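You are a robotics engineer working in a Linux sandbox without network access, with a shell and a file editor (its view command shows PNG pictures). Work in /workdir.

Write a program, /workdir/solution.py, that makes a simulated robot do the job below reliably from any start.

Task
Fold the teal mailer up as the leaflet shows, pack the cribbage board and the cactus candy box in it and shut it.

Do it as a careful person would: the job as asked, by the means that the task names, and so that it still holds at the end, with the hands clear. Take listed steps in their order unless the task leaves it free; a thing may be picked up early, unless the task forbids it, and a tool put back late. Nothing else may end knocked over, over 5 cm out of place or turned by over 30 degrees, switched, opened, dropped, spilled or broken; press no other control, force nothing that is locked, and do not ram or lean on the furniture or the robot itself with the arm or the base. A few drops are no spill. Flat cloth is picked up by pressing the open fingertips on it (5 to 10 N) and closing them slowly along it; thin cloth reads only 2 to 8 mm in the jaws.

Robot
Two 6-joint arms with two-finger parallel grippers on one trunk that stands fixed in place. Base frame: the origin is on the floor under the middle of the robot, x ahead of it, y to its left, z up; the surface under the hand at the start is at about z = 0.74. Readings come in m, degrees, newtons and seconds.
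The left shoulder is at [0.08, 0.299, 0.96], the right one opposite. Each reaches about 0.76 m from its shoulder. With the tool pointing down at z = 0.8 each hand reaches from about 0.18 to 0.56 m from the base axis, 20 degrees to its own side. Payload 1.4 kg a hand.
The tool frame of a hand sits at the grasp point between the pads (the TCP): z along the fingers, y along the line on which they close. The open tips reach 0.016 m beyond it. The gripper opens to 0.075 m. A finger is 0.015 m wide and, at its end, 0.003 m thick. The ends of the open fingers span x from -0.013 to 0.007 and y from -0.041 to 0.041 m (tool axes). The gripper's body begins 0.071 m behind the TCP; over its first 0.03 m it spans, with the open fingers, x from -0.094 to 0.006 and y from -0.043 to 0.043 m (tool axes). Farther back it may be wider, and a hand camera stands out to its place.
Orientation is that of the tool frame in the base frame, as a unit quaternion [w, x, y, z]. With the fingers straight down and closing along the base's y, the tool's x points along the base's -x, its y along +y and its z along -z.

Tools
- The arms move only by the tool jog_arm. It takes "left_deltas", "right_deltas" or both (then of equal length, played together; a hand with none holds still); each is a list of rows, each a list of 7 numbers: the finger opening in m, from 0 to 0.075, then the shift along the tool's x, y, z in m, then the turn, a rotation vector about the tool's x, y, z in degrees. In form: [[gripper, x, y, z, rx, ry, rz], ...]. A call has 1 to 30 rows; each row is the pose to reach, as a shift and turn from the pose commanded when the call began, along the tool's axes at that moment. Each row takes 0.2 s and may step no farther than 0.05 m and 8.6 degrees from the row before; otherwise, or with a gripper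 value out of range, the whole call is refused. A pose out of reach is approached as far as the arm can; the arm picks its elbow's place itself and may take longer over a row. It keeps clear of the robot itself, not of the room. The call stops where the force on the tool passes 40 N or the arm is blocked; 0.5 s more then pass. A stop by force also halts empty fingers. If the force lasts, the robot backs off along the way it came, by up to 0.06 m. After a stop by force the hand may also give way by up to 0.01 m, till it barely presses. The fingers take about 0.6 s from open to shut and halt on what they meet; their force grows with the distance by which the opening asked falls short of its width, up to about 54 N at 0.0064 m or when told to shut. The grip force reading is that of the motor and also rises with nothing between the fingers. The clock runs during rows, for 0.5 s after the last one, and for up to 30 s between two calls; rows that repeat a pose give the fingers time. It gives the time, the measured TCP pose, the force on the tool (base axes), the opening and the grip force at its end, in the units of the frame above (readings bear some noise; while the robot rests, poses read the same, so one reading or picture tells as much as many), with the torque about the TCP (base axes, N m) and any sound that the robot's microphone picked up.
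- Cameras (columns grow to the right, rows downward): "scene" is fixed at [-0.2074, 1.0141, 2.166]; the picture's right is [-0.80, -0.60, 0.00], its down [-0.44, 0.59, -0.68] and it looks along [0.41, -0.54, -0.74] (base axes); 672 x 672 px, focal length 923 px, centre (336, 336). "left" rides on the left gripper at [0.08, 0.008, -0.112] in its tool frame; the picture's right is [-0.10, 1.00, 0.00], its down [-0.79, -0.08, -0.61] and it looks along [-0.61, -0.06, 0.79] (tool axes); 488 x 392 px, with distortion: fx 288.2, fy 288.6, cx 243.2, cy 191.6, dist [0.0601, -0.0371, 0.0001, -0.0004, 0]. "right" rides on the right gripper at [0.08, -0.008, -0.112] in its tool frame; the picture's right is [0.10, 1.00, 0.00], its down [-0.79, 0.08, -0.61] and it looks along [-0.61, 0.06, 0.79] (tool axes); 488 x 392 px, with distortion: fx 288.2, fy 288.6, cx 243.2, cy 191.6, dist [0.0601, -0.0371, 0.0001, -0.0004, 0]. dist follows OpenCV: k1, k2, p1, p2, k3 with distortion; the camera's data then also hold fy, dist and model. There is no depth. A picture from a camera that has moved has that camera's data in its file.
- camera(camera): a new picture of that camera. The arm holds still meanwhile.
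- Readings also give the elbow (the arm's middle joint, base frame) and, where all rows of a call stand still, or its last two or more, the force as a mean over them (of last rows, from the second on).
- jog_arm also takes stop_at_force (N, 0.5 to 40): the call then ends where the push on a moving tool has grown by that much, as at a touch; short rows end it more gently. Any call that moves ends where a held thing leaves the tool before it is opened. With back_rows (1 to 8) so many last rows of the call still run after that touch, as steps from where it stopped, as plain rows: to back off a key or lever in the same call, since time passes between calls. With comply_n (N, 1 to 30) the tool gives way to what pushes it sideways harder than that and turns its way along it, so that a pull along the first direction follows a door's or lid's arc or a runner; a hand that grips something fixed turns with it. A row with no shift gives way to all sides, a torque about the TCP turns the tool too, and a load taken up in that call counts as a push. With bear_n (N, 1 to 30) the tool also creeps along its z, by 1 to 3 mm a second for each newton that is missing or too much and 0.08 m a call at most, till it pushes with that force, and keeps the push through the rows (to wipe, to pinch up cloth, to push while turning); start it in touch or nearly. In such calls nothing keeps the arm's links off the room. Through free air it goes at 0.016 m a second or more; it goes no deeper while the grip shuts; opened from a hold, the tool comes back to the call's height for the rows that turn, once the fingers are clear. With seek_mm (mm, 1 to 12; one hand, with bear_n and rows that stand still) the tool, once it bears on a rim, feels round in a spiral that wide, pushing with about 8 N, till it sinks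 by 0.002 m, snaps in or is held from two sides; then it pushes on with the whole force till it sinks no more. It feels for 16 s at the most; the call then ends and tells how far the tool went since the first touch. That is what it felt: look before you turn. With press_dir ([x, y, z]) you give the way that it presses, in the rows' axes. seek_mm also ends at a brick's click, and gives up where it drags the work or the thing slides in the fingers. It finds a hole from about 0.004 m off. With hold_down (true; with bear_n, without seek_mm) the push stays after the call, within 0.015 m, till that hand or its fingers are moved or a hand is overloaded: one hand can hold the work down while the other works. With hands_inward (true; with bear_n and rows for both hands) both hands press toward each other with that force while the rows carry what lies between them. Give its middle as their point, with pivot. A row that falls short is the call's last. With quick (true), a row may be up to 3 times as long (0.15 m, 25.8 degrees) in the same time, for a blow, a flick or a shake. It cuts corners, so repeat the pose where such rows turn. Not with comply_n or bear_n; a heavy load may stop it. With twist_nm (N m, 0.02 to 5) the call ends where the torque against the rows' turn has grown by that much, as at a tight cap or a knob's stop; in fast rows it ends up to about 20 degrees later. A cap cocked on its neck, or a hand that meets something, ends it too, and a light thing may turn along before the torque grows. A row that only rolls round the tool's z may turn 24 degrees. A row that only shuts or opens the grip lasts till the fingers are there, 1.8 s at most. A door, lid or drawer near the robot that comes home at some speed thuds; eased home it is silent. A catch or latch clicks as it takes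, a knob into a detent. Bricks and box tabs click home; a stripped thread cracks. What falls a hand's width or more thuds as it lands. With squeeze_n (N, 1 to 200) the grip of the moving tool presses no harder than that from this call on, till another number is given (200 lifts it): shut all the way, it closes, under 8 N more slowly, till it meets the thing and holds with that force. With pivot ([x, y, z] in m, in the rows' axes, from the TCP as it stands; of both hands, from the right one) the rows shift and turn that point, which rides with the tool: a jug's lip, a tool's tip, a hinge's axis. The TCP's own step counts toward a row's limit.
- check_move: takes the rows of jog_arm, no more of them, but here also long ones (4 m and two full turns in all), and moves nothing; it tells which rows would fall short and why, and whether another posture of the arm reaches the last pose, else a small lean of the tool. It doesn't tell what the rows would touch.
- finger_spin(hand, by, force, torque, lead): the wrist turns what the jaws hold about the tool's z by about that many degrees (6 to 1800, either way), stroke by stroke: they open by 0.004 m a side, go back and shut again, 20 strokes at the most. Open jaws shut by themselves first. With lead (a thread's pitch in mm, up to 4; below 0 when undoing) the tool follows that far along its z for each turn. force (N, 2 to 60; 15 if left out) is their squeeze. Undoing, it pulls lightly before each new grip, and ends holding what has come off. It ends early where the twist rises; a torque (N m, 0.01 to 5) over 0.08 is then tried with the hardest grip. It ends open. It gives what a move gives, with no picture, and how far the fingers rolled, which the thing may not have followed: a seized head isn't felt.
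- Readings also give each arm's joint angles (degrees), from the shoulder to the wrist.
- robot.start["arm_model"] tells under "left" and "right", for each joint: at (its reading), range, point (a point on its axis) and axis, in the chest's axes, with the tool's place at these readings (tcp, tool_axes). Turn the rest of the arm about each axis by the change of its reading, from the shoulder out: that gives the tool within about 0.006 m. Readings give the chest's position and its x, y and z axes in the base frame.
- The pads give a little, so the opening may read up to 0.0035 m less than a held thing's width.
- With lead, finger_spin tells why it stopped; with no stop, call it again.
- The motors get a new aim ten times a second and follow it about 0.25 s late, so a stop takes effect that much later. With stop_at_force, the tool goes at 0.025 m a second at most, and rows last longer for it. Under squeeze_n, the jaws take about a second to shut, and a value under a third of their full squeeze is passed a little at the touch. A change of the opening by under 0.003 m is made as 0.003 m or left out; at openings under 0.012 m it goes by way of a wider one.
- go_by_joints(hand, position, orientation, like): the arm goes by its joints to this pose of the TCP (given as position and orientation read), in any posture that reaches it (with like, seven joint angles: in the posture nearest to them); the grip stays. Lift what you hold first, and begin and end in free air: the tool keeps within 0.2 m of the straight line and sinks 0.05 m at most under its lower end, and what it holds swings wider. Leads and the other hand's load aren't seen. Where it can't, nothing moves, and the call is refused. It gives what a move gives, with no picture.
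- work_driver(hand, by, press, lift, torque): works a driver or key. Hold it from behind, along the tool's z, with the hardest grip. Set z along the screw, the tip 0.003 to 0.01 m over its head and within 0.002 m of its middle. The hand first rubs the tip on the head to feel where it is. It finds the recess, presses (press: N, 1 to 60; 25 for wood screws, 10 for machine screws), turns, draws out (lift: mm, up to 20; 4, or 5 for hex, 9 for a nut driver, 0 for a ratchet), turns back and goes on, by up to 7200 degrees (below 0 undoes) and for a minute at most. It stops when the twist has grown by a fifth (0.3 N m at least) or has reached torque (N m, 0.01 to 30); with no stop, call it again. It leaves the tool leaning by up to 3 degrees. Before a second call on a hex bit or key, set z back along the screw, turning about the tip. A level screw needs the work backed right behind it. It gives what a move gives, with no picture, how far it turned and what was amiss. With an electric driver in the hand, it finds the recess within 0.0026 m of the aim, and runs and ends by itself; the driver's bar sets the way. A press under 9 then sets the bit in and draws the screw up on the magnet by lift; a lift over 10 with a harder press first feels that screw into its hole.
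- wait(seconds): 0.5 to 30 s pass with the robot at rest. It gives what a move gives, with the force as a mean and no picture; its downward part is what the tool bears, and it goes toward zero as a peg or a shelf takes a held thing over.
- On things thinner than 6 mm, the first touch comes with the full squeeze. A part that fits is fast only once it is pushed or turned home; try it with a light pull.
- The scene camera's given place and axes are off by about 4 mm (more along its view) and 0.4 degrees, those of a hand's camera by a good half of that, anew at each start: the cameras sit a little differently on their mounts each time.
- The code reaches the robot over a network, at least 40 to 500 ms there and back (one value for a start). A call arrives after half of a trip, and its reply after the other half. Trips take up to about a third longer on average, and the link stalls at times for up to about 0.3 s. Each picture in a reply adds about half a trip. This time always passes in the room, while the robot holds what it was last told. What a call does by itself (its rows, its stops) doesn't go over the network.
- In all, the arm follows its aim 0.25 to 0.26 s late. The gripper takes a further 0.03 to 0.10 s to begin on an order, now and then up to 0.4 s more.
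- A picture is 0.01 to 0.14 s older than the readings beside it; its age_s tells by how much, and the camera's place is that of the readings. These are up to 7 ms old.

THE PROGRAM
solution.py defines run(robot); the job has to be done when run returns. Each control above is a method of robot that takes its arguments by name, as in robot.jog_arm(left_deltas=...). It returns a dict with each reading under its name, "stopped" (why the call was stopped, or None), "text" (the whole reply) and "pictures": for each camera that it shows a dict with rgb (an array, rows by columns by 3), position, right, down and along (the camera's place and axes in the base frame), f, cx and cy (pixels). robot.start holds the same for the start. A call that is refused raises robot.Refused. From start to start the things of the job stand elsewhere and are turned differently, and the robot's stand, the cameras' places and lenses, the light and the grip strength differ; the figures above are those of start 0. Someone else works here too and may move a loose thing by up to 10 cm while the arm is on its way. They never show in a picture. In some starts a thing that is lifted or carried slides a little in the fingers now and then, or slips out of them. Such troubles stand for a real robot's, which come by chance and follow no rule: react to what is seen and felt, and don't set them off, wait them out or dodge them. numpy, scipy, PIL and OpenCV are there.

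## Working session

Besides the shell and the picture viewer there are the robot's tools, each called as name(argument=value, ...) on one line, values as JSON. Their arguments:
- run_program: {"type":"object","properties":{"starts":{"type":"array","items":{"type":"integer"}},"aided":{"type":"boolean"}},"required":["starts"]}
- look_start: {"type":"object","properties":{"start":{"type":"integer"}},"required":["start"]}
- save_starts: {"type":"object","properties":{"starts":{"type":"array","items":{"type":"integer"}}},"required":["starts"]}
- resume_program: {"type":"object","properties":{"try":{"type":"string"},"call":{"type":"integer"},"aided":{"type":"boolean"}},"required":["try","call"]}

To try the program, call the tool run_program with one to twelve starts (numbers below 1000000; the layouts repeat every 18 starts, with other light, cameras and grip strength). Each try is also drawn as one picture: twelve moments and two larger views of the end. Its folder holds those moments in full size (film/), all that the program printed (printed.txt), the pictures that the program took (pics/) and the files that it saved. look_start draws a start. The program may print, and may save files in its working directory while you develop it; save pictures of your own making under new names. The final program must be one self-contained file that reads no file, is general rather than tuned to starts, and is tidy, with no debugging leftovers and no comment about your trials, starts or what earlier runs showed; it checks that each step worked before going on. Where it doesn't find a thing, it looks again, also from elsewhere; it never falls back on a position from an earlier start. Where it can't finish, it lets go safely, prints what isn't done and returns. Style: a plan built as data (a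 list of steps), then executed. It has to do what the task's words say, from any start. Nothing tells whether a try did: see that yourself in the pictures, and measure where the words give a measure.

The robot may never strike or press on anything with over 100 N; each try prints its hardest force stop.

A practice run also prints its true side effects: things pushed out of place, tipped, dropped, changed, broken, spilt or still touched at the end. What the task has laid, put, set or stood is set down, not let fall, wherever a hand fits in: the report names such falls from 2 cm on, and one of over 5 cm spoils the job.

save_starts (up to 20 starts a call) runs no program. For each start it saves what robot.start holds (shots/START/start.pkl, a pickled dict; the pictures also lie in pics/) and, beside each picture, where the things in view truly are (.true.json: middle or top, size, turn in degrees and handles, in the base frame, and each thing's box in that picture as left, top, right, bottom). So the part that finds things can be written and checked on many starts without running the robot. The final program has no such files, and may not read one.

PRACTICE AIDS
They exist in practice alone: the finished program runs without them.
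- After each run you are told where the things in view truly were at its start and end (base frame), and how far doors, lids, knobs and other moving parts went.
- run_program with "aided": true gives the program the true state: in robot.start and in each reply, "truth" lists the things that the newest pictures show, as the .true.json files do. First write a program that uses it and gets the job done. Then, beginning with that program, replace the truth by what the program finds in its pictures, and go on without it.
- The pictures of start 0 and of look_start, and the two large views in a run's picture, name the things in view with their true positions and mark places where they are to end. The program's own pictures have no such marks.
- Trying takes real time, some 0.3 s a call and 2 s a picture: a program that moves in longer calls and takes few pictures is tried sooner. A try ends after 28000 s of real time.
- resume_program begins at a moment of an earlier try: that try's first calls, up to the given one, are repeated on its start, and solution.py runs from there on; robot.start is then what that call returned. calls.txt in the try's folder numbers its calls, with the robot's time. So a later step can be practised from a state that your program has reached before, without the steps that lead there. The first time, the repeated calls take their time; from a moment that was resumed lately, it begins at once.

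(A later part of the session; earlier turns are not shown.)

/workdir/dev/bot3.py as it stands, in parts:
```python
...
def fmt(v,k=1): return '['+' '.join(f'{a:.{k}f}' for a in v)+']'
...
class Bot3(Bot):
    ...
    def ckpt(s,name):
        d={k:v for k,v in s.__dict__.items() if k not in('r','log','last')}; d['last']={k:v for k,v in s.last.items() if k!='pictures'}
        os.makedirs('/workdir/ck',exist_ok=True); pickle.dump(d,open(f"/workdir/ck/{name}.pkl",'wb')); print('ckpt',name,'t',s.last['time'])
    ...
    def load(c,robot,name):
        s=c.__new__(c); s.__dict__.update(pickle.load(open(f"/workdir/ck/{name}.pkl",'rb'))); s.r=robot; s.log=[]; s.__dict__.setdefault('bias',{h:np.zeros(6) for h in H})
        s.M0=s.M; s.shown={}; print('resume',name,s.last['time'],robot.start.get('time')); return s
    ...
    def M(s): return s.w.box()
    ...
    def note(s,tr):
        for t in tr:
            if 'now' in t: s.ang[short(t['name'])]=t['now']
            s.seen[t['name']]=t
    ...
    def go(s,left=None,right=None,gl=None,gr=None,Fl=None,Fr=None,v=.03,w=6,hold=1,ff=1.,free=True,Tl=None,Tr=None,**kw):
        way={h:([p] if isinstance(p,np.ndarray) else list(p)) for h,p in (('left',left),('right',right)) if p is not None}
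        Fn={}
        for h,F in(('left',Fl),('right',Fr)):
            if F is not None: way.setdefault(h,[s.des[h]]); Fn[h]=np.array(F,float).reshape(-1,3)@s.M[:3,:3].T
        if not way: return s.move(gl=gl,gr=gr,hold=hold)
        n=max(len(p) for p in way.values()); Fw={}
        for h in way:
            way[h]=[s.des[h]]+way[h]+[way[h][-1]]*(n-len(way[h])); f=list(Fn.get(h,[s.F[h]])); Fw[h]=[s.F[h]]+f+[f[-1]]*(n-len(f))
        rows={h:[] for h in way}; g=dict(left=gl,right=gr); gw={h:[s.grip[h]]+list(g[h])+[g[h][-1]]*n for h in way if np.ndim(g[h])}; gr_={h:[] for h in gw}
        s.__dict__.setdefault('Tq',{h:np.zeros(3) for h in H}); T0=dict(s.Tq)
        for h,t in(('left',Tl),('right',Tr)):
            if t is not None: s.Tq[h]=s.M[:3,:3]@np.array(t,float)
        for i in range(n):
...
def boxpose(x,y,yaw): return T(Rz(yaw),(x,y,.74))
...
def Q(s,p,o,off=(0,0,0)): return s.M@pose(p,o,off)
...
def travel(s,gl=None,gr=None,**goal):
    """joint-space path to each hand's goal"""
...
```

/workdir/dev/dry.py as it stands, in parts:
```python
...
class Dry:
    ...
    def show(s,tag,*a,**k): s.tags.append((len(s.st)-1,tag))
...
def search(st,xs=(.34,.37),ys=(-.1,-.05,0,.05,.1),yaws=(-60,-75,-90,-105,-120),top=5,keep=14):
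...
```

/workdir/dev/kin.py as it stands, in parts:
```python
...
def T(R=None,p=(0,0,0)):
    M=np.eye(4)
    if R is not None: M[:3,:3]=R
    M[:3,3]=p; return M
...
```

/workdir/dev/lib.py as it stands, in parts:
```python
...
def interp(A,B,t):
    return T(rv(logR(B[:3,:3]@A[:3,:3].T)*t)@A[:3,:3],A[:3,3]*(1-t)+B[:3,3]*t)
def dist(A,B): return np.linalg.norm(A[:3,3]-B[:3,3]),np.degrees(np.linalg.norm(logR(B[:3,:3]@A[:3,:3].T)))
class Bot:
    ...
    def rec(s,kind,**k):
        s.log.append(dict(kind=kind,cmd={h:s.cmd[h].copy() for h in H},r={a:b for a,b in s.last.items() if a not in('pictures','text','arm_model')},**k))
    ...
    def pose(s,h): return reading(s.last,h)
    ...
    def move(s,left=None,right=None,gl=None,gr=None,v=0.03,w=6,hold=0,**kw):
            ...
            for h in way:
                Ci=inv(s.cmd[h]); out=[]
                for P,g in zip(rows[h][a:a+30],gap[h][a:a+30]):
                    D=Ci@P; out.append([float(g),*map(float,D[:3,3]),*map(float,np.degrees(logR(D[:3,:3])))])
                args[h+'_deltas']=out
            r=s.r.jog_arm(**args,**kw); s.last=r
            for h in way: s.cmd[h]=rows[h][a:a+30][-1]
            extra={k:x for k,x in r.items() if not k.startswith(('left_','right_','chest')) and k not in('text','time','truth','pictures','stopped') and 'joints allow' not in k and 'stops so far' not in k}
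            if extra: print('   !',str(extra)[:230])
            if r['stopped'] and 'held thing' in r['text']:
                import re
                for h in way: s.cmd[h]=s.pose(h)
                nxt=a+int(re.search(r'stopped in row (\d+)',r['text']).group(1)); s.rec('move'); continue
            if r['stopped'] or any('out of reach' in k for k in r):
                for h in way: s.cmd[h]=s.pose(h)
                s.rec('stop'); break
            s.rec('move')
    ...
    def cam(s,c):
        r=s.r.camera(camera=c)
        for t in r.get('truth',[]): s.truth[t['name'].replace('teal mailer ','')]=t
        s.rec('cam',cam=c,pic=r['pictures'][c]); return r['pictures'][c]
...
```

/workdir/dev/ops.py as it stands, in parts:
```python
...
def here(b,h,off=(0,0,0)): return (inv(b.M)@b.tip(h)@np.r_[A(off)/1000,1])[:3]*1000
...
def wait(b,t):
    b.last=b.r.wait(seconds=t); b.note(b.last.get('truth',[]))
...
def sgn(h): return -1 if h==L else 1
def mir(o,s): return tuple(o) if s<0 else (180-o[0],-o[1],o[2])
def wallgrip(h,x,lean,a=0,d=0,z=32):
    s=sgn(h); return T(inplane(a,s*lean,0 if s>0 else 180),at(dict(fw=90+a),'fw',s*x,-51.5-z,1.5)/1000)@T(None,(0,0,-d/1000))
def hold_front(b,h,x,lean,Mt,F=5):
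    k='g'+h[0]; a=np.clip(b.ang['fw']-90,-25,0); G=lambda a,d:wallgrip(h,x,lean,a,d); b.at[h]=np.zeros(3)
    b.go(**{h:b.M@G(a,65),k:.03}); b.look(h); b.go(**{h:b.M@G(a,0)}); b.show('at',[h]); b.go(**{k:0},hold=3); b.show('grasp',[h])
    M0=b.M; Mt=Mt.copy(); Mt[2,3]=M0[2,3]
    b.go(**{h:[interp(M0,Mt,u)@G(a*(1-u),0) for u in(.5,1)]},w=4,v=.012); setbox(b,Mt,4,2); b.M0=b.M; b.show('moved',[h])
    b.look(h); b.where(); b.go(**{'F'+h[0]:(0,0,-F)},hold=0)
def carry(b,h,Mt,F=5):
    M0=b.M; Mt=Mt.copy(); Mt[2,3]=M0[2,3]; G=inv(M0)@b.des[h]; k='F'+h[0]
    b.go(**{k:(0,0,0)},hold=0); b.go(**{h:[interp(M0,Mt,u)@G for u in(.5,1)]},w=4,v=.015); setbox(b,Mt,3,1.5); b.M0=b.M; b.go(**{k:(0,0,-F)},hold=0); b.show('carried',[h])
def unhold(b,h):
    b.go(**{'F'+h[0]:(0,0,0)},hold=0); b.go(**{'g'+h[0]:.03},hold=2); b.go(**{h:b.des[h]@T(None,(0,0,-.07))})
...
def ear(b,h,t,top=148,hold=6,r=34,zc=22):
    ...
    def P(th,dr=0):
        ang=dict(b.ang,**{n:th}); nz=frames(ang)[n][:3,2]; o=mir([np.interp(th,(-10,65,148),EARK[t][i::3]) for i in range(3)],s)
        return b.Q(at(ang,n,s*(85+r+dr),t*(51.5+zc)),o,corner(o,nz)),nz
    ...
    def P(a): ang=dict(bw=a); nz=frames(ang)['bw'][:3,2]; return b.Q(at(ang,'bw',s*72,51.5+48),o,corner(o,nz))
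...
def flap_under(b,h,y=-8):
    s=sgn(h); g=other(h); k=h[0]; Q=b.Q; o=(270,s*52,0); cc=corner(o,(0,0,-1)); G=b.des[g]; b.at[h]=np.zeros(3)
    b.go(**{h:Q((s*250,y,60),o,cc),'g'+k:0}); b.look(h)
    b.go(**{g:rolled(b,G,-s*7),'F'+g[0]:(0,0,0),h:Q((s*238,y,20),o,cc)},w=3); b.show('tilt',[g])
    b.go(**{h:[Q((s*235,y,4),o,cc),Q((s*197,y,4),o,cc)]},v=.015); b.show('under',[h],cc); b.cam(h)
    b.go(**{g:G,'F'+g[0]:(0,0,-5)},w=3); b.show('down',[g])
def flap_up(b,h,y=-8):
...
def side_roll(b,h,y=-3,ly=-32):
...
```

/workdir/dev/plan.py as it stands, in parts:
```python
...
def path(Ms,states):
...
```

resume_program(try="061_start11", call=198, aided=true)

```text
start 11: the program ran to its end; ended at 402 s after 20 calls; force stops 0; side effects: prize box left back ear is still touched; prize box right inner is still touched; picture: runs/069_start11/film.png
truly, at the start (base frame, m): teal mailer middle [0.408, 0.015, 0.741], turned -99.0 degrees; cribbage board middle [0.529, 0.264, 0.748], turned 51.0 degrees; teal mailer inside top [0.412, 0.014, 0.743], turned -99.0 degrees; cactus candy box middle [0.23, -0.163, 0.749], turned 91.0 degrees; teal mailer right front ear middle [0.31, -0.079, 0.741], turned to -0.0 degrees (shut 90.0, open 0.0); teal mailer right outer wall middle [0.389, -0.104, 0.741], turned to -0.0 degrees (shut 90.0, open 0.0); teal mailer right wall top middle [0.383, -0.138, 0.741], turned to -0.0 degrees (shut 90.0, open 0.0); teal mailer right inner wall middle [0.378, -0.172, 0.741], turned to -0.0 degrees (shut 90.0, open 0.0); teal mailer front wall middle [0.326, 0.028, 0.741], turned to 0.0 degrees (shut 90.0, open 0.0); teal mailer right back ear middle [0.471, -0.104, 0.741], turned to 0.0 degrees (shut 90.0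, open 0.0); teal mailer back wall middle [0.49, 0.001, 0.741], turned to -0.0 degrees (shut 90.0, open 0.0); teal mailer left front ear middle [0.344, 0.134, 0.741], turned to -0.0 degrees (shut 90.0, open 0.0); teal mailer right lid wing middle [0.554, -0.11, 0.741], turned to 0.0 degrees (shut 90.0, open 0.0); teal mailer left outer wall middle [0.427, 0.133, 0.741], turned to -0.0 degrees (shut 90.0, open 0.0); teal mailer lid middle [0.57, -0.011, 0.741], turned to -0.0 degrees (shut 90.0, open 0.0); teal mailer left back ear middle [0.505, 0.108, 0.741], turned to 0.0 degrees (shut 90.0, open 0.0)
truly, at the end (base frame, m): teal mailer middle [0.375, 0.052, 0.742], turned -89.0 degrees; cactus candy box middle [0.23, -0.163, 0.749], turned 91.0 degrees; teal mailer right front ear middle [0.344, -0.033, 0.774], turned to 89.4 degrees (shut 90.0, open 0.0); teal mailer left back ear middle [0.425, 0.16, 0.772], turned to -0.6 degrees (shut 90.0, open 0.0); teal mailer right outer wall middle [0.376, -0.036, 0.773], turned to 89.5 degrees (shut 90.0, open 0.0); teal mailer right inner wall middle [0.376, -0.027, 0.776], turned to 102.5 degrees (shut 90.0, open 0.0); teal mailer right wall top middle [0.376, -0.033, 0.806], turned to 71.4 degrees (shut 90.0, open 0.0); teal mailer left lid wing middle [0.424, 0.153, 0.855], turned to 1.1 degrees (shut 90.0, open 0.0); teal mailer left outer wall middle [0.374, 0.172, 0.742], turned to 0.7 degrees (shut 90.0, open 0.0); teal mailer left wall top middle [0.373, 0.207, 0.743], turned to 1.1 degrees (shut 90.0, open 0.0); teal mailer front wall middle [0.32, 0.052, 0.773], turned to 83.6 degrees (shut 90.0, open 0.0); teal mailer left inner wall middle [0.373, 0.241, 0.744], turned to 0.9 degrees (shut 90.0, open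 0.0); teal mailer left front ear middle [0.319, 0.159, 0.772], turned to -1.0 degrees (shut 90.0, open 0.0); teal mailer back wall middle [0.426, 0.053, 0.773], turned to 91.2 degrees (shut 90.0, open 0.0); teal mailer right lid wing middle [0.427, -0.047, 0.854], turned to -1.4 degrees (shut 90.0, open 0.0); teal mailer lid middle [0.426, 0.053, 0.855], turned to -1.2 degrees (shut 90.0, open 0.0)
truly, parts that move: teal mailer right front ear turns from 90 (shut) to 0 (open) degrees: -0 at the start, -0 to 89.9 on the way, 89.4 at the end; teal mailer right outer wall turns from 90 (shut) to 0 (open) degrees: -0 at the start, -0 to 90.4 on the way, 89.5 at the end; teal mailer right wall top turns from 90 (shut) to 0 (open) degrees: -0 at the start, -0 to 75.3 on the way, 71.4 at the end; teal mailer right inner wall turns from 90 (shut) to 0 (open) degrees: -0 at the start, -0 to 113.6 on the way, 102.5 at the end; teal mailer front wall turns from 90 (shut) to 0 (open) degrees: 0 at the start, 0 to 83.9 on the way, 83.6 at the end; teal mailer right back ear turns from 90 (shut) to 0 (open) degrees: 0 at the start, 0 to 0 on the way, 0 at the end; teal mailer back wall turns from 90 (shut) to 0 (open) degrees: -0 at the start, -0 to 91.2 on the way, 91.2 at the end; teal mailer left front ear turns from 90 (shut) to 0 (open) degrees: -0 at the start, -1 to -0 on the way, -1 at the end
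resume k2 363.6 363.7
   warn rarm=-4(tf)
moved [85.0 -4.3 19.8] 0.0132 0.1 | 89.9 69.4 109.1 sum 268.4 89.5 89.5 83.9 90.9
z45 [84.3 -1.7 42.7] 0.0202 0.0 | 89.9 69.6 108.7 sum 268.2 89.5 89.5 83.9 90.9
  shut [83.9 -1.6 43.6] 0.0084 53.0 | 89.9 69.6 108.7 sum 268.2 89.5 89.5 83.9 90.9
z30 [80.8 0.4 33.4] 0.0207 0.1 | 88.8 75.2 88.7 sum 252.7 89.2 89.5 83.9 90.9
  shut [83.5 0.7 32.9] 0.0084 52.9 | 88.8 75.2 88.7 sum 252.7 89.2 89.5 83.9 90.9
z18 [81.6 -1.4 20.2] 0.0204 0.5 | 89.2 75.3 95.8 sum 260.3 89.3 89.5 83.8 91.0
  shut [83.2 -1.6 19.7] 0.0084 53.5 | 89.2 75.3 95.8 sum 260.3 89.3 89.5 83.8 91.0
z10 [83.5 -3.1 9.9] 0.0204 0.6 | 89.5 71.6 102.3 sum 263.4 89.4 89.5 83.6 91.1
  shut [84.2 -3.3 9.6] 0.0084 53.2 | 89.5 71.6 102.3 sum 263.4 89.4 89.5 83.6 91.1
bw84 [84.3 -3.3 9.5] 0.0084 53.3 | 89.9 70.0 110.1 sum 270.0 89.5 89.5 83.6 86.6
bw91 [84.3 -3.3 9.5] 0.0084 53.3 | 90.0 70.0 110.1 sum 270.1 89.5 89.5 83.6 90.9
lean-6 [76.4 -4.4 12.0] 0.0087 52.8 | 90.4 72.1 108.1 sum 270.6 89.9 89.5 83.6 91.2
lean6 [89.0 -1.5 10.2] 0.009 53.6 | 89.9 69.8 110.3 sum 270.0 89.5 89.5 83.6 91.2
lean0 [86.6 -2.4 10.2] 0.0084 53.2 | 90.0 71.0 109.2 sum 270.2 89.5 89.5 83.6 91.2
open [85.6 -3.1 8.7] 0.0204 0.4 | 90.0 71.0 109.2 sum 270.2 89.5 89.5 83.6 91.2
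later [85.6 -3.0 8.7] 0.0204 0.5 | 89.5 71.4 102.5 sum 263.4 89.4 89.5 83.6 91.2
```

```bash
cd /workdir; python3 - <<'E'
import re
s=open('dev/bot3.py').read()
s=s.replace("if not way: return s.move(gl=gl,gr=gr,hold=hold)","if not way: r=s.move(gl=gl,gr=gr,hold=hold,**kw); s.note(r.get('truth',[])); return r")
open('dev/bot3.py','w').write(s)
E
cat > solution.py <<'E'
import sys; sys.path.insert(0,'/workdir/dev')
from ops import *
@guarded
def run(robot):
    b=Bot3.load(robot,'k2'); Q=b.Q
    def pr(t):
        a=b.ang; print(t,fmt(here(b,R)),b.last['right_finger_gap'],b.last['right_finger_force'],'|',a['row'],a['rwt'],a['riw'],'sum',round(a['row']+a['rwt']+a['riw'],1),a['rfe'],a['fw'],a['bw'])
    D=T(None,(.03,0,0)); b.go(left=D@b.des[L],right=D@b.des[R],v=.01); b.w.x[48]+=.03; pr('moved')
    for g in (10,9.5,9):
        b.go(gr=.014,hold=2); pr('14'); b.go(gr=g/1000,hold=8); pr(f'g{g}')
        for l in (-4,4,0): b.go(right=Q((84,-3,20),(270,l,-32)),w=2,hold=1); pr(f'  lean{l}')
        b.go(right=Q((84,-3,10),(270,0,-32)),v=.003,hold=1); pr('  down'); b.go(right=Q((84,-3,20),(270,0,-32)),v=.01,hold=1); pr('  up')
    b.go(gr=.02,hold=3); pr('open'); wait(b,5); pr('later')
E
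```

```text
(no output)
```

resume_program(try="061_start11", call=198, aided=true)

```text
start 11: the program ran to its end; ended at 406 s after 25 calls; force stops 0; side effects: prize box left back ear is still touched; picture: runs/070_start11/film.png
truly, at the start (base frame, m): teal mailer middle [0.408, 0.015, 0.741], turned -99.0 degrees; cribbage board middle [0.529, 0.264, 0.748], turned 51.0 degrees; teal mailer inside top [0.412, 0.014, 0.743], turned -99.0 degrees; cactus candy box middle [0.23, -0.163, 0.749], turned 91.0 degrees; teal mailer right front ear middle [0.31, -0.079, 0.741], turned to -0.0 degrees (shut 90.0, open 0.0); teal mailer right outer wall middle [0.389, -0.104, 0.741], turned to -0.0 degrees (shut 90.0, open 0.0); teal mailer right wall top middle [0.383, -0.138, 0.741], turned to -0.0 degrees (shut 90.0, open 0.0); teal mailer right inner wall middle [0.378, -0.172, 0.741], turned to -0.0 degrees (shut 90.0, open 0.0); teal mailer front wall middle [0.326, 0.028, 0.741], turned to 0.0 degrees (shut 90.0, open 0.0); teal mailer right back ear middle [0.471, -0.104, 0.741], turned to 0.0 degrees (shut 90.0, open 0.0); teal mailer back wall middle [0.49, 0.001, 0.741], turned to -0.0 degrees (shut 90.0, open 0.0); teal mailer left front ear middle [0.344, 0.134, 0.741], turned to -0.0 degrees (shut 90.0, open 0.0); teal mailer right lid wing middle [0.554, -0.11, 0.741], turned to 0.0 degrees (shut 90.0, open 0.0); teal mailer left outer wall middle [0.427, 0.133, 0.741], turned to -0.0 degrees (shut 90.0, open 0.0); teal mailer lid middle [0.57, -0.011, 0.741], turned to -0.0 degrees (shut 90.0, open 0.0); teal mailer left back ear middle [0.505, 0.108, 0.741], turned to 0.0 degrees (shut 90.0, open 0.0)
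truly, at the end (base frame, m): teal mailer middle [0.376, 0.054, 0.742], turned -91.0 degrees; cactus candy box middle [0.23, -0.163, 0.749], turned 91.0 degrees; teal mailer right front ear middle [0.345, -0.031, 0.772], turned to 89.4 degrees (shut 90.0, open 0.0); teal mailer right inner wall middle [0.375, -0.028, 0.775], turned to 98.7 degrees (shut 90.0, open 0.0); teal mailer right outer wall middle [0.375, -0.035, 0.774], turned to 89.6 degrees (shut 90.0, open 0.0); teal mailer left back ear middle [0.427, 0.161, 0.772], turned to 1.5 degrees (shut 90.0, open 0.0); teal mailer right wall top middle [0.375, -0.031, 0.805], turned to 80.6 degrees (shut 90.0, open 0.0); teal mailer left lid wing middle [0.427, 0.153, 0.855], turned to 1.1 degrees (shut 90.0, open 0.0); teal mailer left outer wall middle [0.377, 0.174, 0.742], turned to 0.6 degrees (shut 90.0, open 0.0); teal mailer left wall top middle [0.378, 0.209, 0.743], turned to 1.1 degrees (shut 90.0, open 0.0); teal mailer front wall middle [0.324, 0.054, 0.773], turned to 88.5 degrees (shut 90.0, open 0.0); teal mailer left inner wall middle [0.378, 0.243, 0.744], turned to 0.9 degrees (shut 90.0, open 0.0); teal mailer left front ear middle [0.324, 0.162, 0.772], turned to -1.0 degrees (shut 90.0, open 0.0); teal mailer back wall middle [0.427, 0.053, 0.774], turned to 90.9 degrees (shut 90.0, open 0.0); teal mailer right lid wing middle [0.426, -0.047, 0.855], turned to -1.4 degrees (shut 90.0, open 0.0); teal mailer lid middle [0.426, 0.053, 0.855], turned to -1.3 degrees (shut 90.0, open 0.0)
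truly, parts that move: teal mailer right front ear turns from 90 (shut) to 0 (open) degrees: -0 at the start, -0 to 89.8 on the way, 89.4 at the end; teal mailer right outer wall turns from 90 (shut) to 0 (open) degrees: -0 at the start, -0 to 90.3 on the way, 89.6 at the end; teal mailer right wall top turns from 90 (shut) to 0 (open) degrees: -0 at the start, -0 to 81.5 on the way, 80.6 at the end; teal mailer right inner wall turns from 90 (shut) to 0 (open) degrees: -0 at the start, -0 to 109.2 on the way, 98.7 at the end; teal mailer front wall turns from 90 (shut) to 0 (open) degrees: 0 at the start, 0 to 88.5 on the way, 88.5 at the end; teal mailer right back ear turns from 90 (shut) to 0 (open) degrees: 0 at the start, 0 to 0 on the way, 0 at the end; teal mailer back wall turns from 90 (shut) to 0 (open) degrees: -0 at the start, -0 to 91.2 on the way, 90.9 at the end; teal mailer left front ear turns from 90 (shut) to 0 (open) degrees: -0 at the start, -1 to -0 on the way, -1 at the end
resume k2 363.6 363.7
   warn rarm=-4(tf)
moved [85.0 -4.5 19.8] 0.0132 0.5 | 89.9 69.4 109.1 sum 268.4 89.5 83.9 90.9
14 [85.1 -4.5 19.8] 0.0132 0.0 | 89.9 69.4 109.1 sum 268.4 89.5 83.9 90.9
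g10 [84.4 -3.8 20.5] 0.0104 1.6 | 89.9 69.4 109.1 sum 268.4 89.5 83.9 90.9
  lean-4 [82.7 -3.3 20.2] 0.0104 2.1 | 90.0 72.3 107.8 sum 270.1 89.5 83.9 91.0
  lean4 [83.0 -1.5 18.5] 0.0104 3.5 | 89.7 76.9 102.9 sum 269.5 89.5 83.9 91.0
   ! {'stopped in row 3 (right hand)': 'the held thing left the tool; the commanded pose is now the measured one'}
  lean0 [83.6 -2.2 20.6] 0.0101 1.4 | 89.8 77.1 103.0 sum 269.9 89.5 83.9 91.0
  down [84.0 -0.5 14.1] 0.0101 0.7 | 89.7 79.9 100.4 sum 270.0 89.4 83.9 91.0
  up [83.1 -3.0 15.1] 0.0101 0.4 | 89.7 79.9 100.1 sum 269.7 89.4 83.9 91.0
14 [84.5 -4.2 16.0] 0.014 0.2 | 89.7 79.7 99.6 sum 269.0 89.4 83.9 90.9
   ! {'heard': 'click'}
g9.5 [83.8 -4.0 16.2] 0.0095 2.0 | 89.7 80.5 99.9 sum 270.1 89.5 88.4 90.9
  lean-4 [85.3 -6.3 20.5] 0.0098 3.5 | 90.0 80.5 99.9 sum 270.4 89.5 88.4 90.9
   ! {'stopped in row 4 (right hand)': 'the held thing left the tool; the commanded pose is now the measured one'}
  lean4 [85.8 -4.4 17.9] 0.0101 6.1 | 89.7 80.4 99.9 sum 270.0 89.5 88.4 90.3
  lean0 [87.5 -4.8 20.3] 0.0098 2.9 | 89.7 80.4 99.9 sum 270.0 89.5 88.4 90.3
  down [85.3 -1.6 15.2] 0.0098 4.2 | 89.7 80.4 99.9 sum 270.0 89.5 88.4 90.9
  up [85.1 -1.7 15.8] 0.0098 3.5 | 89.7 80.4 99.9 sum 270.0 89.5 88.4 90.9
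14 [84.8 -1.7 16.0] 0.0137 0.1 | 89.6 80.0 99.2 sum 268.8 89.4 88.4 90.9
g9 [84.5 -2.6 16.0] 0.0087 52.6 | 89.7 80.7 99.7 sum 270.1 89.4 88.4 90.9
  lean-4 [79.7 -4.8 20.4] 0.0087 52.9 | 90.3 81.5 99.0 sum 270.8 89.8 88.5 91.2
  lean4 [88.9 -2.1 16.0] 0.0087 52.9 | 89.7 79.8 100.6 sum 270.1 89.4 88.5 90.5
  lean0 [84.9 -7.9 18.5] 0.0084 53.4 | 89.7 80.8 99.6 sum 270.1 89.5 88.5 91.2
  down [83.6 -3.2 15.3] 0.0084 52.8 | 89.7 81.0 99.4 sum 270.1 89.5 88.5 91.2
  up [83.6 -2.8 17.1] 0.0084 52.9 | 89.9 81.1 99.4 sum 270.4 89.5 88.5 91.2
open [81.9 -0.2 18.2] 0.0204 0.1 | 89.6 80.6 98.7 sum 268.9 89.4 88.5 91.0
later [81.5 0.2 18.8] 0.0204 0.0 | 89.6 80.6 98.7 sum 268.9 89.4 88.5 90.9
```

```bash
cd /workdir
python3 - <<'E'
s=open('dev/lib.py').read()
s=s.replace("            if extra: print(","            if 'heard' in r: s.heard=getattr(s,'heard','')+r['heard']\n            if extra and not (r['stopped'] and 'held thing' in r['text'] and len(extra)==1): print(")
open('dev/lib.py','w').write(s)
E
cat >> dev/ops.py <<'E'
def side_lock(b,h,y=-3,ly=-32,n=3):
    s=sgn(h); k=h[0]; P=lambda z,l=0:b.Q((s*84.5,y,z),(270,s*l,ly)); b.heard=''
    for i in range(n):
        b.go(**{h:P(30),'g'+k:.014},v=.01); b.go(**{'g'+k:.0095},hold=5); b.show('light',[h])
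        b.go(**{h:[P(27,-4),P(21,4),P(15,0),P(12,0)]},v=.003,w=2); b.show('drag',[h]); print('     ',b.ang[k+'wt'],b.ang[k+'iw'])
        if 'click' in b.heard: return True
E
cd dev; cat > t1.py <<'E'
from dry import *
ang=dict(fw=88,bw=91,rfe=90,rbe=90,row=90,rwt=81,riw=99)
hold=pose((85,-3,20),(270,0,-32))
for name,f in (('lbe',lambda b:ear(b,L,1)),('lfe',lambda b:ear(b,L,-1)),('side',lambda b:(flap_under(b,L),flap_up(b,L),side_roll(b,L)))):
    a=dict(ang)
    if name=='side': a.update(lfe=90,lbe=90)
    b=Dry(a,right=hold); b.grip[R]=.009; f(b); print(name); search(b.st,(.36,.39),(-.05,0,.04,.08,.12),(-70,-80,-90,-100,-110),4)
E
time OMP_NUM_THREADS=1 python3 t1.py
```

```text
lbe
(0.36, 0.04, -90) l28(J6@10) r51(J3@0) rarm=22(tf@0) larm=21(llw@5)
(0.36, 0.12, -80) l27(J4@0) r42(J3@0) rarm=19(tf@0) larm=20(llw@5)
(0.39, 0.08, -80) l25(J6@10) r44(J3@0) rarm=15(tf@0) larm=21(llw@5)
(0.39, 0.12, -80) l24(J4@0) r39(J3@0) rarm=17(tf@0) larm=20(llw@5)
lfe
(0.39, 0.08, -100) l45(J3@10) r43(J3@0) larm=24(llw@5)
(0.39, 0.04, -100) l42(J6@1) r47(J3@0) larm=18(llw@5)
(0.39, 0.12, -90) l46(J6@1) r39(J3@0) rarm=25(tf@0) larm=21(llw@5)
(0.39, 0.08, -110) l38(J3@10) r41(J3@0) 
side
(0.39, -0.05, -70) l38(J5@0) r54(J3@0) rarm=12(tf@0) lshelf=20(@0) hands=3(aa@9)
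(0.36, -0.05, -70) l37(J5@0) r58(J3@4) rarm=12(tf@0) lshelf=0(@0) hands=0(aa@9)
(0.39, 0, -70) l36(J5@0) r51(J3@4) rarm=11(tf@0) lshelf=20(@0) hands=-0(aa@9)
(0.39, 0.12, -90) l9(J4@0) r39(J3@4) rarm=25(tf@0) larm=10(tf@10) hands=-2(aa@9)
real	0m19.924s
user	0m18.977s
sys	0m0.733s
```

```bash
cd /workdir/dev; cat > t1.py <<'E'
from dry import *
ang=dict(fw=88,bw=91,rfe=90,rbe=90,row=90,rwt=81,riw=99)
hold=wallgrip(R,46,38)
for name,f in (('lbe',lambda b:ear(b,L,1)),('lfe',lambda b:ear(b,L,-1)),('side',lambda b:(flap_under(b,L),flap_up(b,L),side_roll(b,L)))):
    a=dict(ang)
    if name=='side': a.update(lfe=90,lbe=90)
    b=Dry(a,right=hold); b.grip[R]=.003; f(b); print(name); search(b.st,(.37,.39),(-.08,-.04,0,.04,.08),(-70,-80,-90,-100),5)
E
time OMP_NUM_THREADS=1 python3 t1.py
```

```text
lbe
(0.37, 0.04, -90) l27(J4@0) r53(J3@0) rarm=14(tf@0) larm=20(llw@5)
(0.39, 0.08, -80) l25(J6@10) r44(J3@0) rarm=6(tf@0) larm=21(llw@5)
(0.37, 0.08, -80) l24(J6@10) r47(J3@0) rarm=7(tf@0) larm=21(llw@5)
(0.39, 0.04, -90) l24(J4@0) r51(J3@0) rarm=12(tf@0) larm=20(llw@5)
(0.39, 0, -90) l23(J6@10) r53(J3@0) rarm=7(tf@0) larm=21(llw@5)
lfe
(0.39, 0.08, -100) l45(J3@10) r49(J3@0) larm=24(llw@5)
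(0.39, 0.04, -100) l42(J6@1) r53(J3@0) rarm=25(tf@0) larm=18(llw@5)
(0.37, 0.08, -100) l48(J3@10) r51(J3@0) larm=24(llw@5)
(0.37, 0.04, -100) l41(J6@1) r55(J3@0) rarm=27(tf@0) larm=18(llw@5)
(0.39, 0.08, -90) l36(J6@1) r47(J3@0) rarm=16(tf@0) larm=15(llw@5)
side
(0.39, -0.04, -90) l36(J5@3) r47(J5@1) rarm=5(tf@0) larm=20(tf@11)
(0.39, 0.04, -80) l36(J5@6) r47(J5@1) rarm=5(tf@0) larm=22(tf@11)
(0.39, -0.08, -90) l36(J5@1) r45(J5@1) rarm=5(tf@0) larm=23(tf@11)
(0.39, 0, -90) l34(J4@0) r50(J5@1) rarm=7(tf@0) larm=17(tf@11)
(0.37, -0.08, -100) l34(J4@0) r50(J5@1) rarm=8(tf@2) larm=16(tf@11)
real	0m16.772s
user	0m16.155s
sys	0m0.588s
```

```bash
cd /workdir; cat > solution.py <<'E'
import sys; sys.path.insert(0,'/workdir/dev')
from ops import *
@guarded
def run(robot):
    b=Bot3.load(robot,'k2'); Q=b.Q
    D=T(None,(.02,0,0)); b.go(left=D@b.des[L],right=D@b.des[R],v=.01); b.w.x[48]+=.02
    print('locked',side_lock(b,R))
    b.go(gr=.026,hold=2); b.go(right=T(None,(0,0,.075))@b.des[R]); b.show('free'); b.ckpt('o')
    hold_front(b,R,46,38,b.M); unhold(b,L); carry(b,R,boxpose(.38,.05,-92))
    ear(b,L,1); carry(b,R,boxpose(.38,.05,-100)); ear(b,L,-1); carry(b,R,boxpose(.38,.03,-95)); b.cam('scene'); b.ckpt('p')
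    flap_under(b,L); flap_up(b,L); side_roll(b,L); print('locked',side_lock(b,L))
    b.go(gl=.026,hold=2); b.go(left=T(None,(0,0,.075))@b.des[L]); b.show('free'); b.cam('scene'); b.ckpt('q')
E
```

```text
(no output)
```

resume_program(try="061_start11", call=198, aided=true)

```text
start 11: the program crashed; ended at 409 s after 29 calls; force stops 0; side effects: prize box front is still touched; picture: runs/071_start11/film.png
truly, at the start (base frame, m): teal mailer middle [0.408, 0.015, 0.741], turned -99.0 degrees; cribbage board middle [0.529, 0.264, 0.748], turned 51.0 degrees; teal mailer inside top [0.412, 0.014, 0.743], turned -99.0 degrees; cactus candy box middle [0.23, -0.163, 0.749], turned 91.0 degrees; teal mailer right front ear middle [0.31, -0.079, 0.741], turned to -0.0 degrees (shut 90.0, open 0.0); teal mailer right outer wall middle [0.389, -0.104, 0.741], turned to -0.0 degrees (shut 90.0, open 0.0); teal mailer right wall top middle [0.383, -0.138, 0.741], turned to -0.0 degrees (shut 90.0, open 0.0); teal mailer right inner wall middle [0.378, -0.172, 0.741], turned to -0.0 degrees (shut 90.0, open 0.0); teal mailer front wall middle [0.326, 0.028, 0.741], turned to 0.0 degrees (shut 90.0, open 0.0); teal mailer right back ear middle [0.471, -0.104, 0.741], turned to 0.0 degrees (shut 90.0, open 0.0); teal mailer back wall middle [0.49, 0.001, 0.741], turned to -0.0 degrees (shut 90.0, open 0.0); teal mailer left front ear middle [0.344, 0.134, 0.741], turned to -0.0 degrees (shut 90.0, open 0.0); teal mailer right lid wing middle [0.554, -0.11, 0.741], turned to 0.0 degrees (shut 90.0, open 0.0); teal mailer left outer wall middle [0.427, 0.133, 0.741], turned to -0.0 degrees (shut 90.0, open 0.0); teal mailer lid middle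 [0.57, -0.011, 0.741], turned to -0.0 degrees (shut 90.0, open 0.0); teal mailer left back ear middle [0.505, 0.108, 0.741], turned to 0.0 degrees (shut 90.0, open 0.0)
truly, at the end (base frame, m): teal mailer middle [0.367, 0.057, 0.742], turned -90.0 degrees; cribbage board middle [0.336, 0.454, 0.748], turned -1.0 degrees; cactus candy box middle [0.23, -0.163, 0.749], turned 91.0 degrees; teal mailer left lid wing middle [0.417, 0.157, 0.854], turned to 1.2 degrees (shut 90.0, open 0.0); teal mailer right inner wall middle [0.367, -0.025, 0.775], turned to 99.3 degrees (shut 90.0, open 0.0); teal mailer right wall top middle [0.367, -0.029, 0.805], turned to 79.9 degrees (shut 90.0, open 0.0); teal mailer front wall middle [0.316, 0.057, 0.773], turned to 91.1 degrees (shut 90.0, open 0.0); teal mailer right outer wall middle [0.367, -0.032, 0.773], turned to 89.7 degrees (shut 90.0, open 0.0); teal mailer left back ear middle [0.418, 0.164, 0.772], turned to 1.4 degrees (shut 90.0, open 0.0); teal mailer left wall top middle [0.368, 0.212, 0.742], turned to 1.1 degrees (shut 90.0, open 0.0); teal mailer back wall middle [0.418, 0.057, 0.773], turned to 91.0 degrees (shut 90.0, open 0.0); teal mailer left inner wall middle [0.368, 0.245, 0.744], turned to 0.9 degrees (shut 90.0, open 0.0); teal mailer left outer wall middle [0.367, 0.177, 0.742], turned to 0.5 degrees (shut 90.0, open 0.0); teal mailer right lid wing middle [0.417, -0.044, 0.854], turned to -1.4 degrees (shut 90.0, open 0.0); teal mailer lid middle [0.417, 0.056, 0.855], turned to -0.2 degrees (shut 90.0, open 0.0); teal mailer left front ear middle [0.316, 0.164, 0.772], turned to -1.0 degrees (shut 90.0, open 0.0)
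truly, parts that move: teal mailer right front ear turns from 90 (shut) to 0 (open) degrees: -0 at the start, -0 to 89.9 on the way, 89.4 at the end; teal mailer right outer wall turns from 90 (shut) to 0 (open) degrees: -0 at the start, -0 to 90.3 on the way, 89.7 at the end; teal mailer right wall top turns from 90 (shut) to 0 (open) degrees: -0 at the start, -0 to 80.4 on the way, 79.9 at the end; teal mailer right inner wall turns from 90 (shut) to 0 (open) degrees: -0 at the start, -0 to 110.9 on the way, 99.3 at the end; teal mailer front wall turns from 90 (shut) to 0 (open) degrees: 0 at the start, 0 to 91.2 on the way, 91.1 at the end; teal mailer right back ear turns from 90 (shut) to 0 (open) degrees: 0 at the start, 0 to 0 on the way, 0 at the end; teal mailer back wall turns from 90 (shut) to 0 (open) degrees: -0 at the start, -0 to 91.2 on the way, 91 at the end; teal mailer left front ear turns from 90 (shut) to 0 (open) degrees: -0 at the start, -1 to -0 on the way, -1 at the end
w=91 fw=84 rfe=90 riw=111 row=90 rwt=69
drag |r[83.5 -2.8 25.0] e[-1.0 0.2 13.0] F[2 -3 8] g9.2/7 |M[-4 27 2] 1 t0 riw=102 rwt=79
      78.6 101.7
light |r[84.3 -3.5 18.5] e[-0.2 -0.5 -11.5] F[-0 0 -1] g9.5/4 |M[-3 27 2] 1 t0 
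drag |r[84.3 -2.3 17.2] e[-0.2 0.7 5.2] F[2 -4 3] g9.5/4 |M[-2 28 1] 2 t0 
      79.5 100.8
light |r[84.8 -5.8 24.5] e[0.3 -2.8 -5.5] F[-0 -0 -1] g9.8/4 |M[-1 28 2] 2 t0 
   ! {'heard': 'click', 'stopped in row 3 (right hand)': 'the held thing left the tool; the commanded pose is now the measured one'}
drag |r[85.6 -2.4 20.4] e[1.1 0.6 8.4] F[0 -0 0] g9.5/3 |M[-1 29 1] 2 t0 fw=88 riw=100 rwt=80
      80.4 99.9
locked True
free |l[-110.1 59.2 37.8] e[-1.4 4.3 -0.8] F[0 1 1] g2.2/53 |r[80.6 0.8 82.1] e[-3.9 3.9 -4.9] F[-1 0 -0] g25.5/0 |M[-1 29 2] 2 t0 
ckpt o t 388.1
  look27 r 92/220 chi10 [0.9 -4.3 -1.6] 
at |r[46.6 -52.1 34.6] e[0.6 0.3 1.2] F[0 0 1] g29.4/0 |M[-1 29 2] 2 t0 
grasp |r[45.4 -50.6 34.9] e[-0.6 1.8 1.4] F[1 -1 1] g2.5/53 |M[-3 24 2] -0 t0 lbe=2
moved |r[46.1 -47.1 35.1] e[0.1 4.4 1.6] F[2 -1 1] g2.5/53 
  look28 r 56/88 chi3 [1.8 -4.6 0.3] 
  box est [364.1 52.1 740.0] -91.8 true [0.363, 0.054, 0.742] -91.0
   warn rarm=9(tf)
carried |r[46.2 -61.2 34.4] e[-1.8 -5.4 0.5] F[-1 -4 9] g2.5/53 |M[-8 -15 3] 2 t1 fw=91
Traceback (most recent call last):
  File "/workdir/dev/bot3.py", line 147, in run
    try: f(robot)
         ~^^^^^^^
  File "solution.py", line 10, in run
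    ear(b,L,1); carry(b,R,boxpose(.38,.05,-100)); ear(b,L,-1); carry(b,R,boxpose(.38,.03,-95)); b.cam('scene'); b.ckpt('p')
    ~~~^^^^^^^
  File "/workdir/dev/ops.py", line 142, in ear
    b.at[h]=np.zeros(3); b.go(**{h:up(P(-20)[0],70),'g'+k:0}); b.look(h); b.go(**{h:P(-20)[0]},v=.02); b.show('behind',[h]); b.cam(h)
                         ~~~~^^^^^^^^^^^^^^^^^^^^^^^^^^^^^^^^
  File "/workdir/dev/bot3.py", line 83, in go
    r=s.move(**out,gl=gl,gr=gr,v=.048,w=8.4,hold=hold,**kw); s.note(r.get('truth',[]))
  File "/workdir/dev/lib.py", line 42, in move
    r=s.r.jog_arm(**args,**kw); s.last=r
Refused: row 1 steps farther than a row can; nothing moved
```

```bash
cd /workdir; python3 - <<'E'
s=open('dev/lib.py').read()
s=s.replace("nxt=a+int(re.search(r'stopped in row (\\d+)',r['text']).group(1)); s.rec('move'); continue",
"""nxt=min(N-1,a+int(re.search(r'stopped in row (\\d+)',r['text']).group(1))); s.rec('move')
                k=int(max(max(d[0]/.04,d[1]/7) for d in (dist(s.cmd[h],rows[h][nxt]) for h in way)))
                for h in way: rows[h][nxt:nxt]=[interp(s.cmd[h],rows[h][nxt],(j+1)/(k+1)) for j in range(k)]; gap[h][nxt:nxt]=[gap[h][nxt]]*k
                N+=k; continue""")
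open('dev/lib.py','w').write(s)
s=open('dev/ops.py').read()
s=s[:s.index('def side_lock')]+'''def side_lock(b,h,y=-3,ly=-32):
    s=sgn(h); k=h[0]; P=lambda z,l=0:b.Q((s*84.5,y,z),(270,s*l,ly)); b.heard=''; pr=lambda:print('     ',b.ang[k+'wt'],b.ang[k+'iw'])
    b.go(**{'g'+k:.0095},hold=5); b.show('light',[h]); pr()
    b.go(**{h:[P(20,-4),P(16,4),P(12,0)]},v=.003,w=2); b.show('drag',[h]); pr(); x=here(b,h)[0]
    b.go(**{'g'+k:.026},hold=2); b.go(**{h:T(None,(0,0,.075))@b.des[h]}); b.show('free',[h]); pr()
    if 'click' in b.heard: return True
    o=mir((180,0,-20),s); b.travel(**{h:b.Q((x-s*3,0,85),o),'g'+k:0}); b.go(**{h:b.Q((x-s*3,0,68),o)},v=.006,free=False,hold=0)
    b.go(**{'F'+k:(0,0,-10)},hold=2); b.show('press',[h]); pr(); b.go(**{h:b.Q((x,0,100),o),'F'+k:(0,0,0)}); b.show('off',[h]); pr()
    return 'click' in b.heard
def unear(b,h):
    unhold(b,h); b.go(**{h:T(None,b.M[:3,0]*sgn(h)*.04)@b.des[h]})
'''
open('dev/ops.py','w').write(s)
E
cat > solution.py <<'E'
import sys; sys.path.insert(0,'/workdir/dev')
from ops import *
@guarded
def run(robot):
    b=Bot3.load(robot,'k2'); Q=b.Q
    D=T(None,(.02,0,0)); b.go(left=D@b.des[L],right=D@b.des[R],v=.01); b.w.x[48]+=.02
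    print('locked',side_lock(b,R)); b.ckpt('o')
    hold_front(b,R,46,38,b.M); unear(b,L); carry(b,R,boxpose(.38,.05,-92))
    ear(b,L,1); carry(b,R,boxpose(.38,.05,-100)); ear(b,L,-1); carry(b,R,boxpose(.38,.03,-95)); b.cam('scene'); b.ckpt('p')
    flap_under(b,L); flap_up(b,L); side_roll(b,L); print('locked',side_lock(b,L)); b.cam('scene'); b.ckpt('q')
E
```

```text
(no output)
```

resume_program(try="061_start11", call=198, aided=true)

```text
start 11: the program ran to its end; ended at 489 s after 77 calls; force stops 0; side effects: prize box front is still touched; prize box left inner is still touched; picture: runs/072_start11/film.png
truly, at the start (base frame, m): teal mailer middle [0.408, 0.015, 0.741], turned -99.0 degrees; cribbage board middle [0.529, 0.264, 0.748], turned 51.0 degrees; teal mailer inside top [0.412, 0.014, 0.743], turned -99.0 degrees; cactus candy box middle [0.23, -0.163, 0.749], turned 91.0 degrees; teal mailer right front ear middle [0.31, -0.079, 0.741], turned to -0.0 degrees (shut 90.0, open 0.0); teal mailer right outer wall middle [0.389, -0.104, 0.741], turned to -0.0 degrees (shut 90.0, open 0.0); teal mailer right wall top middle [0.383, -0.138, 0.741], turned to -0.0 degrees (shut 90.0, open 0.0); teal mailer right inner wall middle [0.378, -0.172, 0.741], turned to -0.0 degrees (shut 90.0, open 0.0); teal mailer front wall middle [0.326, 0.028, 0.741], turned to 0.0 degrees (shut 90.0, open 0.0); teal mailer right back ear middle [0.471, -0.104, 0.741], turned to 0.0 degrees (shut 90.0, open 0.0); teal mailer back wall middle [0.49, 0.001, 0.741], turned to -0.0 degrees (shut 90.0, open 0.0); teal mailer left front ear middle [0.344, 0.134, 0.741], turned to -0.0 degrees (shut 90.0, open 0.0); teal mailer right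 lid wing middle [0.554, -0.11, 0.741], turned to 0.0 degrees (shut 90.0, open 0.0); teal mailer left outer wall middle [0.427, 0.133, 0.741], turned to -0.0 degrees (shut 90.0, open 0.0); teal mailer lid middle [0.57, -0.011, 0.741], turned to -0.0 degrees (shut 90.0, open 0.0); teal mailer left back ear middle [0.505, 0.108, 0.741], turned to 0.0 degrees (shut 90.0, open 0.0)
truly, at the end (base frame, m): teal mailer middle [0.376, 0.033, 0.743], turned -92.0 degrees; cactus candy box middle [0.23, -0.163, 0.749], turned 91.0 degrees; teal mailer left wall top middle [0.38, 0.117, 0.808], turned to 86.2 degrees (shut 90.0, open 0.0); teal mailer left front ear middle [0.351, 0.119, 0.774], turned to 89.5 degrees (shut 90.0, open 0.0); teal mailer front wall middle [0.325, 0.035, 0.774], turned to 90.7 degrees (shut 90.0, open 0.0); teal mailer left outer wall middle [0.38, 0.121, 0.776], turned to 89.6 degrees (shut 90.0, open 0.0); teal mailer left inner wall middle [0.379, 0.114, 0.777], turned to 93.1 degrees (shut 90.0, open 0.0); teal mailer right inner wall middle [0.373, -0.049, 0.775], turned to 92.6 degrees (shut 90.0, open 0.0); teal mailer right wall top middle [0.373, -0.053, 0.805], turned to 86.7 degrees (shut 90.0, open 0.0); teal mailer right outer wall middle [0.373, -0.056, 0.774], turned to 89.6 degrees (shut 90.0, open 0.0); teal mailer left back ear middle [0.409, 0.116, 0.774], turned to 89.4 degrees (shut 90.0, open 0.0); teal mailer left lid wing middle [0.433, 0.129, 0.857], turned to 0.6 degrees (shut 90.0, open 0.0); teal mailer back wall middle [0.428, 0.031, 0.775], turned to 89.6 degrees (shut 90.0, open 0.0); teal mailer right lid wing middle [0.426, -0.071, 0.855], turned to -1.3 degrees (shut 90.0, open 0.0); teal mailer lid middle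 [0.429, 0.029, 0.856], turned to -0.9 degrees (shut 90.0, open 0.0); teal mailer tuck flap middle [0.431, 0.028, 0.934], turned to 0.2 degrees (shut 90.0, open 0.0)
truly, parts that move: teal mailer right front ear turns from 90 (shut) to 0 (open) degrees: -0 at the start, -0 to 89.5 on the way, 89.5 at the end; teal mailer right outer wall turns from 90 (shut) to 0 (open) degrees: -0 at the start, -0 to 90 on the way, 89.6 at the end; teal mailer right wall top turns from 90 (shut) to 0 (open) degrees: -0 at the start, -0 to 87.2 on the way, 86.7 at the end; teal mailer right inner wall turns from 90 (shut) to 0 (open) degrees: -0 at the start, -0 to 110 on the way, 92.6 at the end; teal mailer front wall turns from 90 (shut) to 0 (open) degrees: 0 at the start, 0 to 91 on the way, 90.7 at the end; teal mailer right back ear turns from 90 (shut) to 0 (open) degrees: 0 at the start, 0 to 89.4 on the way, 89.4 at the end; teal mailer back wall turns from 90 (shut) to 0 (open) degrees: -0 at the start, -0 to 91 on the way, 89.6 at the end; teal mailer left front ear turns from 90 (shut) to 0 (open) degrees: -0 at the start, -1 to 156.7 on the way, 89.5 at the end
] |M[2 -9 1] 1 t0 lbe=90
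carried |r[47.3 -45.4 33.1] e[-0.4 3.3 -0.3] F[-1 1 5] g2.2/53 |M[2 10 3] -1 t1 
  look30 l 116/170 chi13 [-0.1 -9.9 -0.8] 
behind |l[-104.7 -66.5 25.1] e[6.1 2.8 3.1] F[-1 -1 0] |M[2 10 3] -1 t1 
lfe40 |l[-109.2 -41.7 21.9] e[7.4 -10.9 0.3] F[0 -4 -0] |M[2 10 2] -1 t1 lfe=22
lfe100 |l[-85.7 -17.2 24.6] e[1.2 -2.4 4.5] F[-3 -1 1] |M[2 11 2] -1 t1 lfe=103
lfe148 |l[-57.1 -26.5 29.6] e[1.9 -1.5 7.4] F[0 -0 -0] |M[2 10 2] -1 t1 lfe=156
held |l[-56.7 -26.9 29.5] e[2.3 -2.0 7.3] F[-0 -0 0] |M[2 10 3] -1 t1 
free |l[-135.7 -33.4 83.4] e[0.2 -4.7 1.2] F[-1 -1 -1] |M[2 10 3] -1 t1 lfe=93
carried |r[46.9 -54.6 32.8] e[0.2 -1.9 -0.6] F[-2 0 6] g2.2/53 |M[-4 -4 2] 2 t0 
ckpt p t 451.0
  look31 l 228/312 chi7 [2.1 12.5 -0.3] 
tilt |r[52.3 -53.5 38.7] e[1.3 -1.5 0.6] F[-0 0 2] g2.2/53 |M[0 -3 12] 2 t7 
under |l[-196.2 -5.5 8.7] e[0.8 2.5 4.7] F[-1 1 -1] |M[0 -3 12] 2 t7 
down |r[51.5 -52.8 32.5] e[4.9 -0.7 -0.8] F[2 -2 6] g2.5/53 |M[4 -1 1] 1 t0 liw=4 low=8 lwt=5
w30 |l[-175.7 -8.1 63.0] e[0.7 -0.1 2.8] F[-2 2 -0] |M[4 -1 1] 1 t0 liw=8 low=26 lwt=9
w60 |l[-134.0 -5.8 102.2] e[-4.1 2.2 4.2] F[-2 1 0] |M[4 -1 1] 1 t0 low=56
w90 |l[-81.3 -1.3 115.3] e[-7.8 6.7 10.3] F[-2 2 -1] |M[4 -1 1] 1 t0 liw=6 low=85 lwt=7
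open |l[-76.6 3.1 116.1] e[-6.0 6.1 11.5] F[-1 -0 1] g50.1/0 |M[4 -1 1] 1 t0 low=90
psi70 |l[-58.5 4.3 98.5] e[-7.9 7.3 12.9] F[-3 -2 3] g50.1/0 |M[4 -1 1] 1 t0 liw=13 lwt=31
psi90 |l[-51.3 5.5 87.8] e[-4.8 8.5 15.5] F[-2 -2 3] g50.1/0 |M[4 -1 1] 1 t0 lwt=51
z40 |l[-95.4 7.4 55.7] e[-4.9 10.4 15.7] F[-0 -0 1] g50.1/0 |M[4 -1 1] 1 t0 liw=11 lwt=81
z28 |l[-92.7 9.7 48.6] e[-2.2 12.7 20.6] F[0 -2 3] g50.1/0 |M[4 -1 1] 1 t0 lwt=99
z20 |l[-86.7 13.0 43.6] e[3.8 16.0 23.6] F[0 -0 2] g50.1/0 |M[4 -1 1] 1 t0 liw=20
g34 |l[-69.6 14.8 44.6] e[3.9 17.8 24.6] F[2 0 1] g34.2/1 |M[4 -1 1] 1 t0 liw=35
g18 |l[-76.4 11.6 36.7] e[5.1 14.6 16.7] F[0 -1 7] g20.2/15 |M[4 -1 1] 1 t0 lfe=91 liw=61
g13 |l[-77.0 11.2 36.8] e[7.0 14.2 16.8] F[-3 -2 10] g18.2/32 |M[4 -1 1] 1 t0 liw=70 lwt=93
light |l[-76.4 10.7 36.6] e[7.6 13.7 16.6] F[-3 -2 9] g17.1/53 |M[4 -1 1] 1 t0 liw=76 lwt=88
      87.8 76.3
   ! {'heard': 'click', 'stopped in row 6 (left hand)': 'the held thing left the tool; the commanded pose is now the measured one'}
drag |l[-83.7 -2.7 7.8] e[0.8 0.3 -4.2] F[-1 0 5] g9.5/2 |M[2 -2 2] 2 t0 liw=91 lwt=89
      89.4 91.1
free |l[-94.9 -26.5 65.3] e[-10.4 -23.5 -21.7] F[-0 0 -1] g25.8/0 |M[-3 -4 3] 3 t1 liw=93 lwt=86
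      86.2 93.1
locked True
ckpt q t 488.7
```

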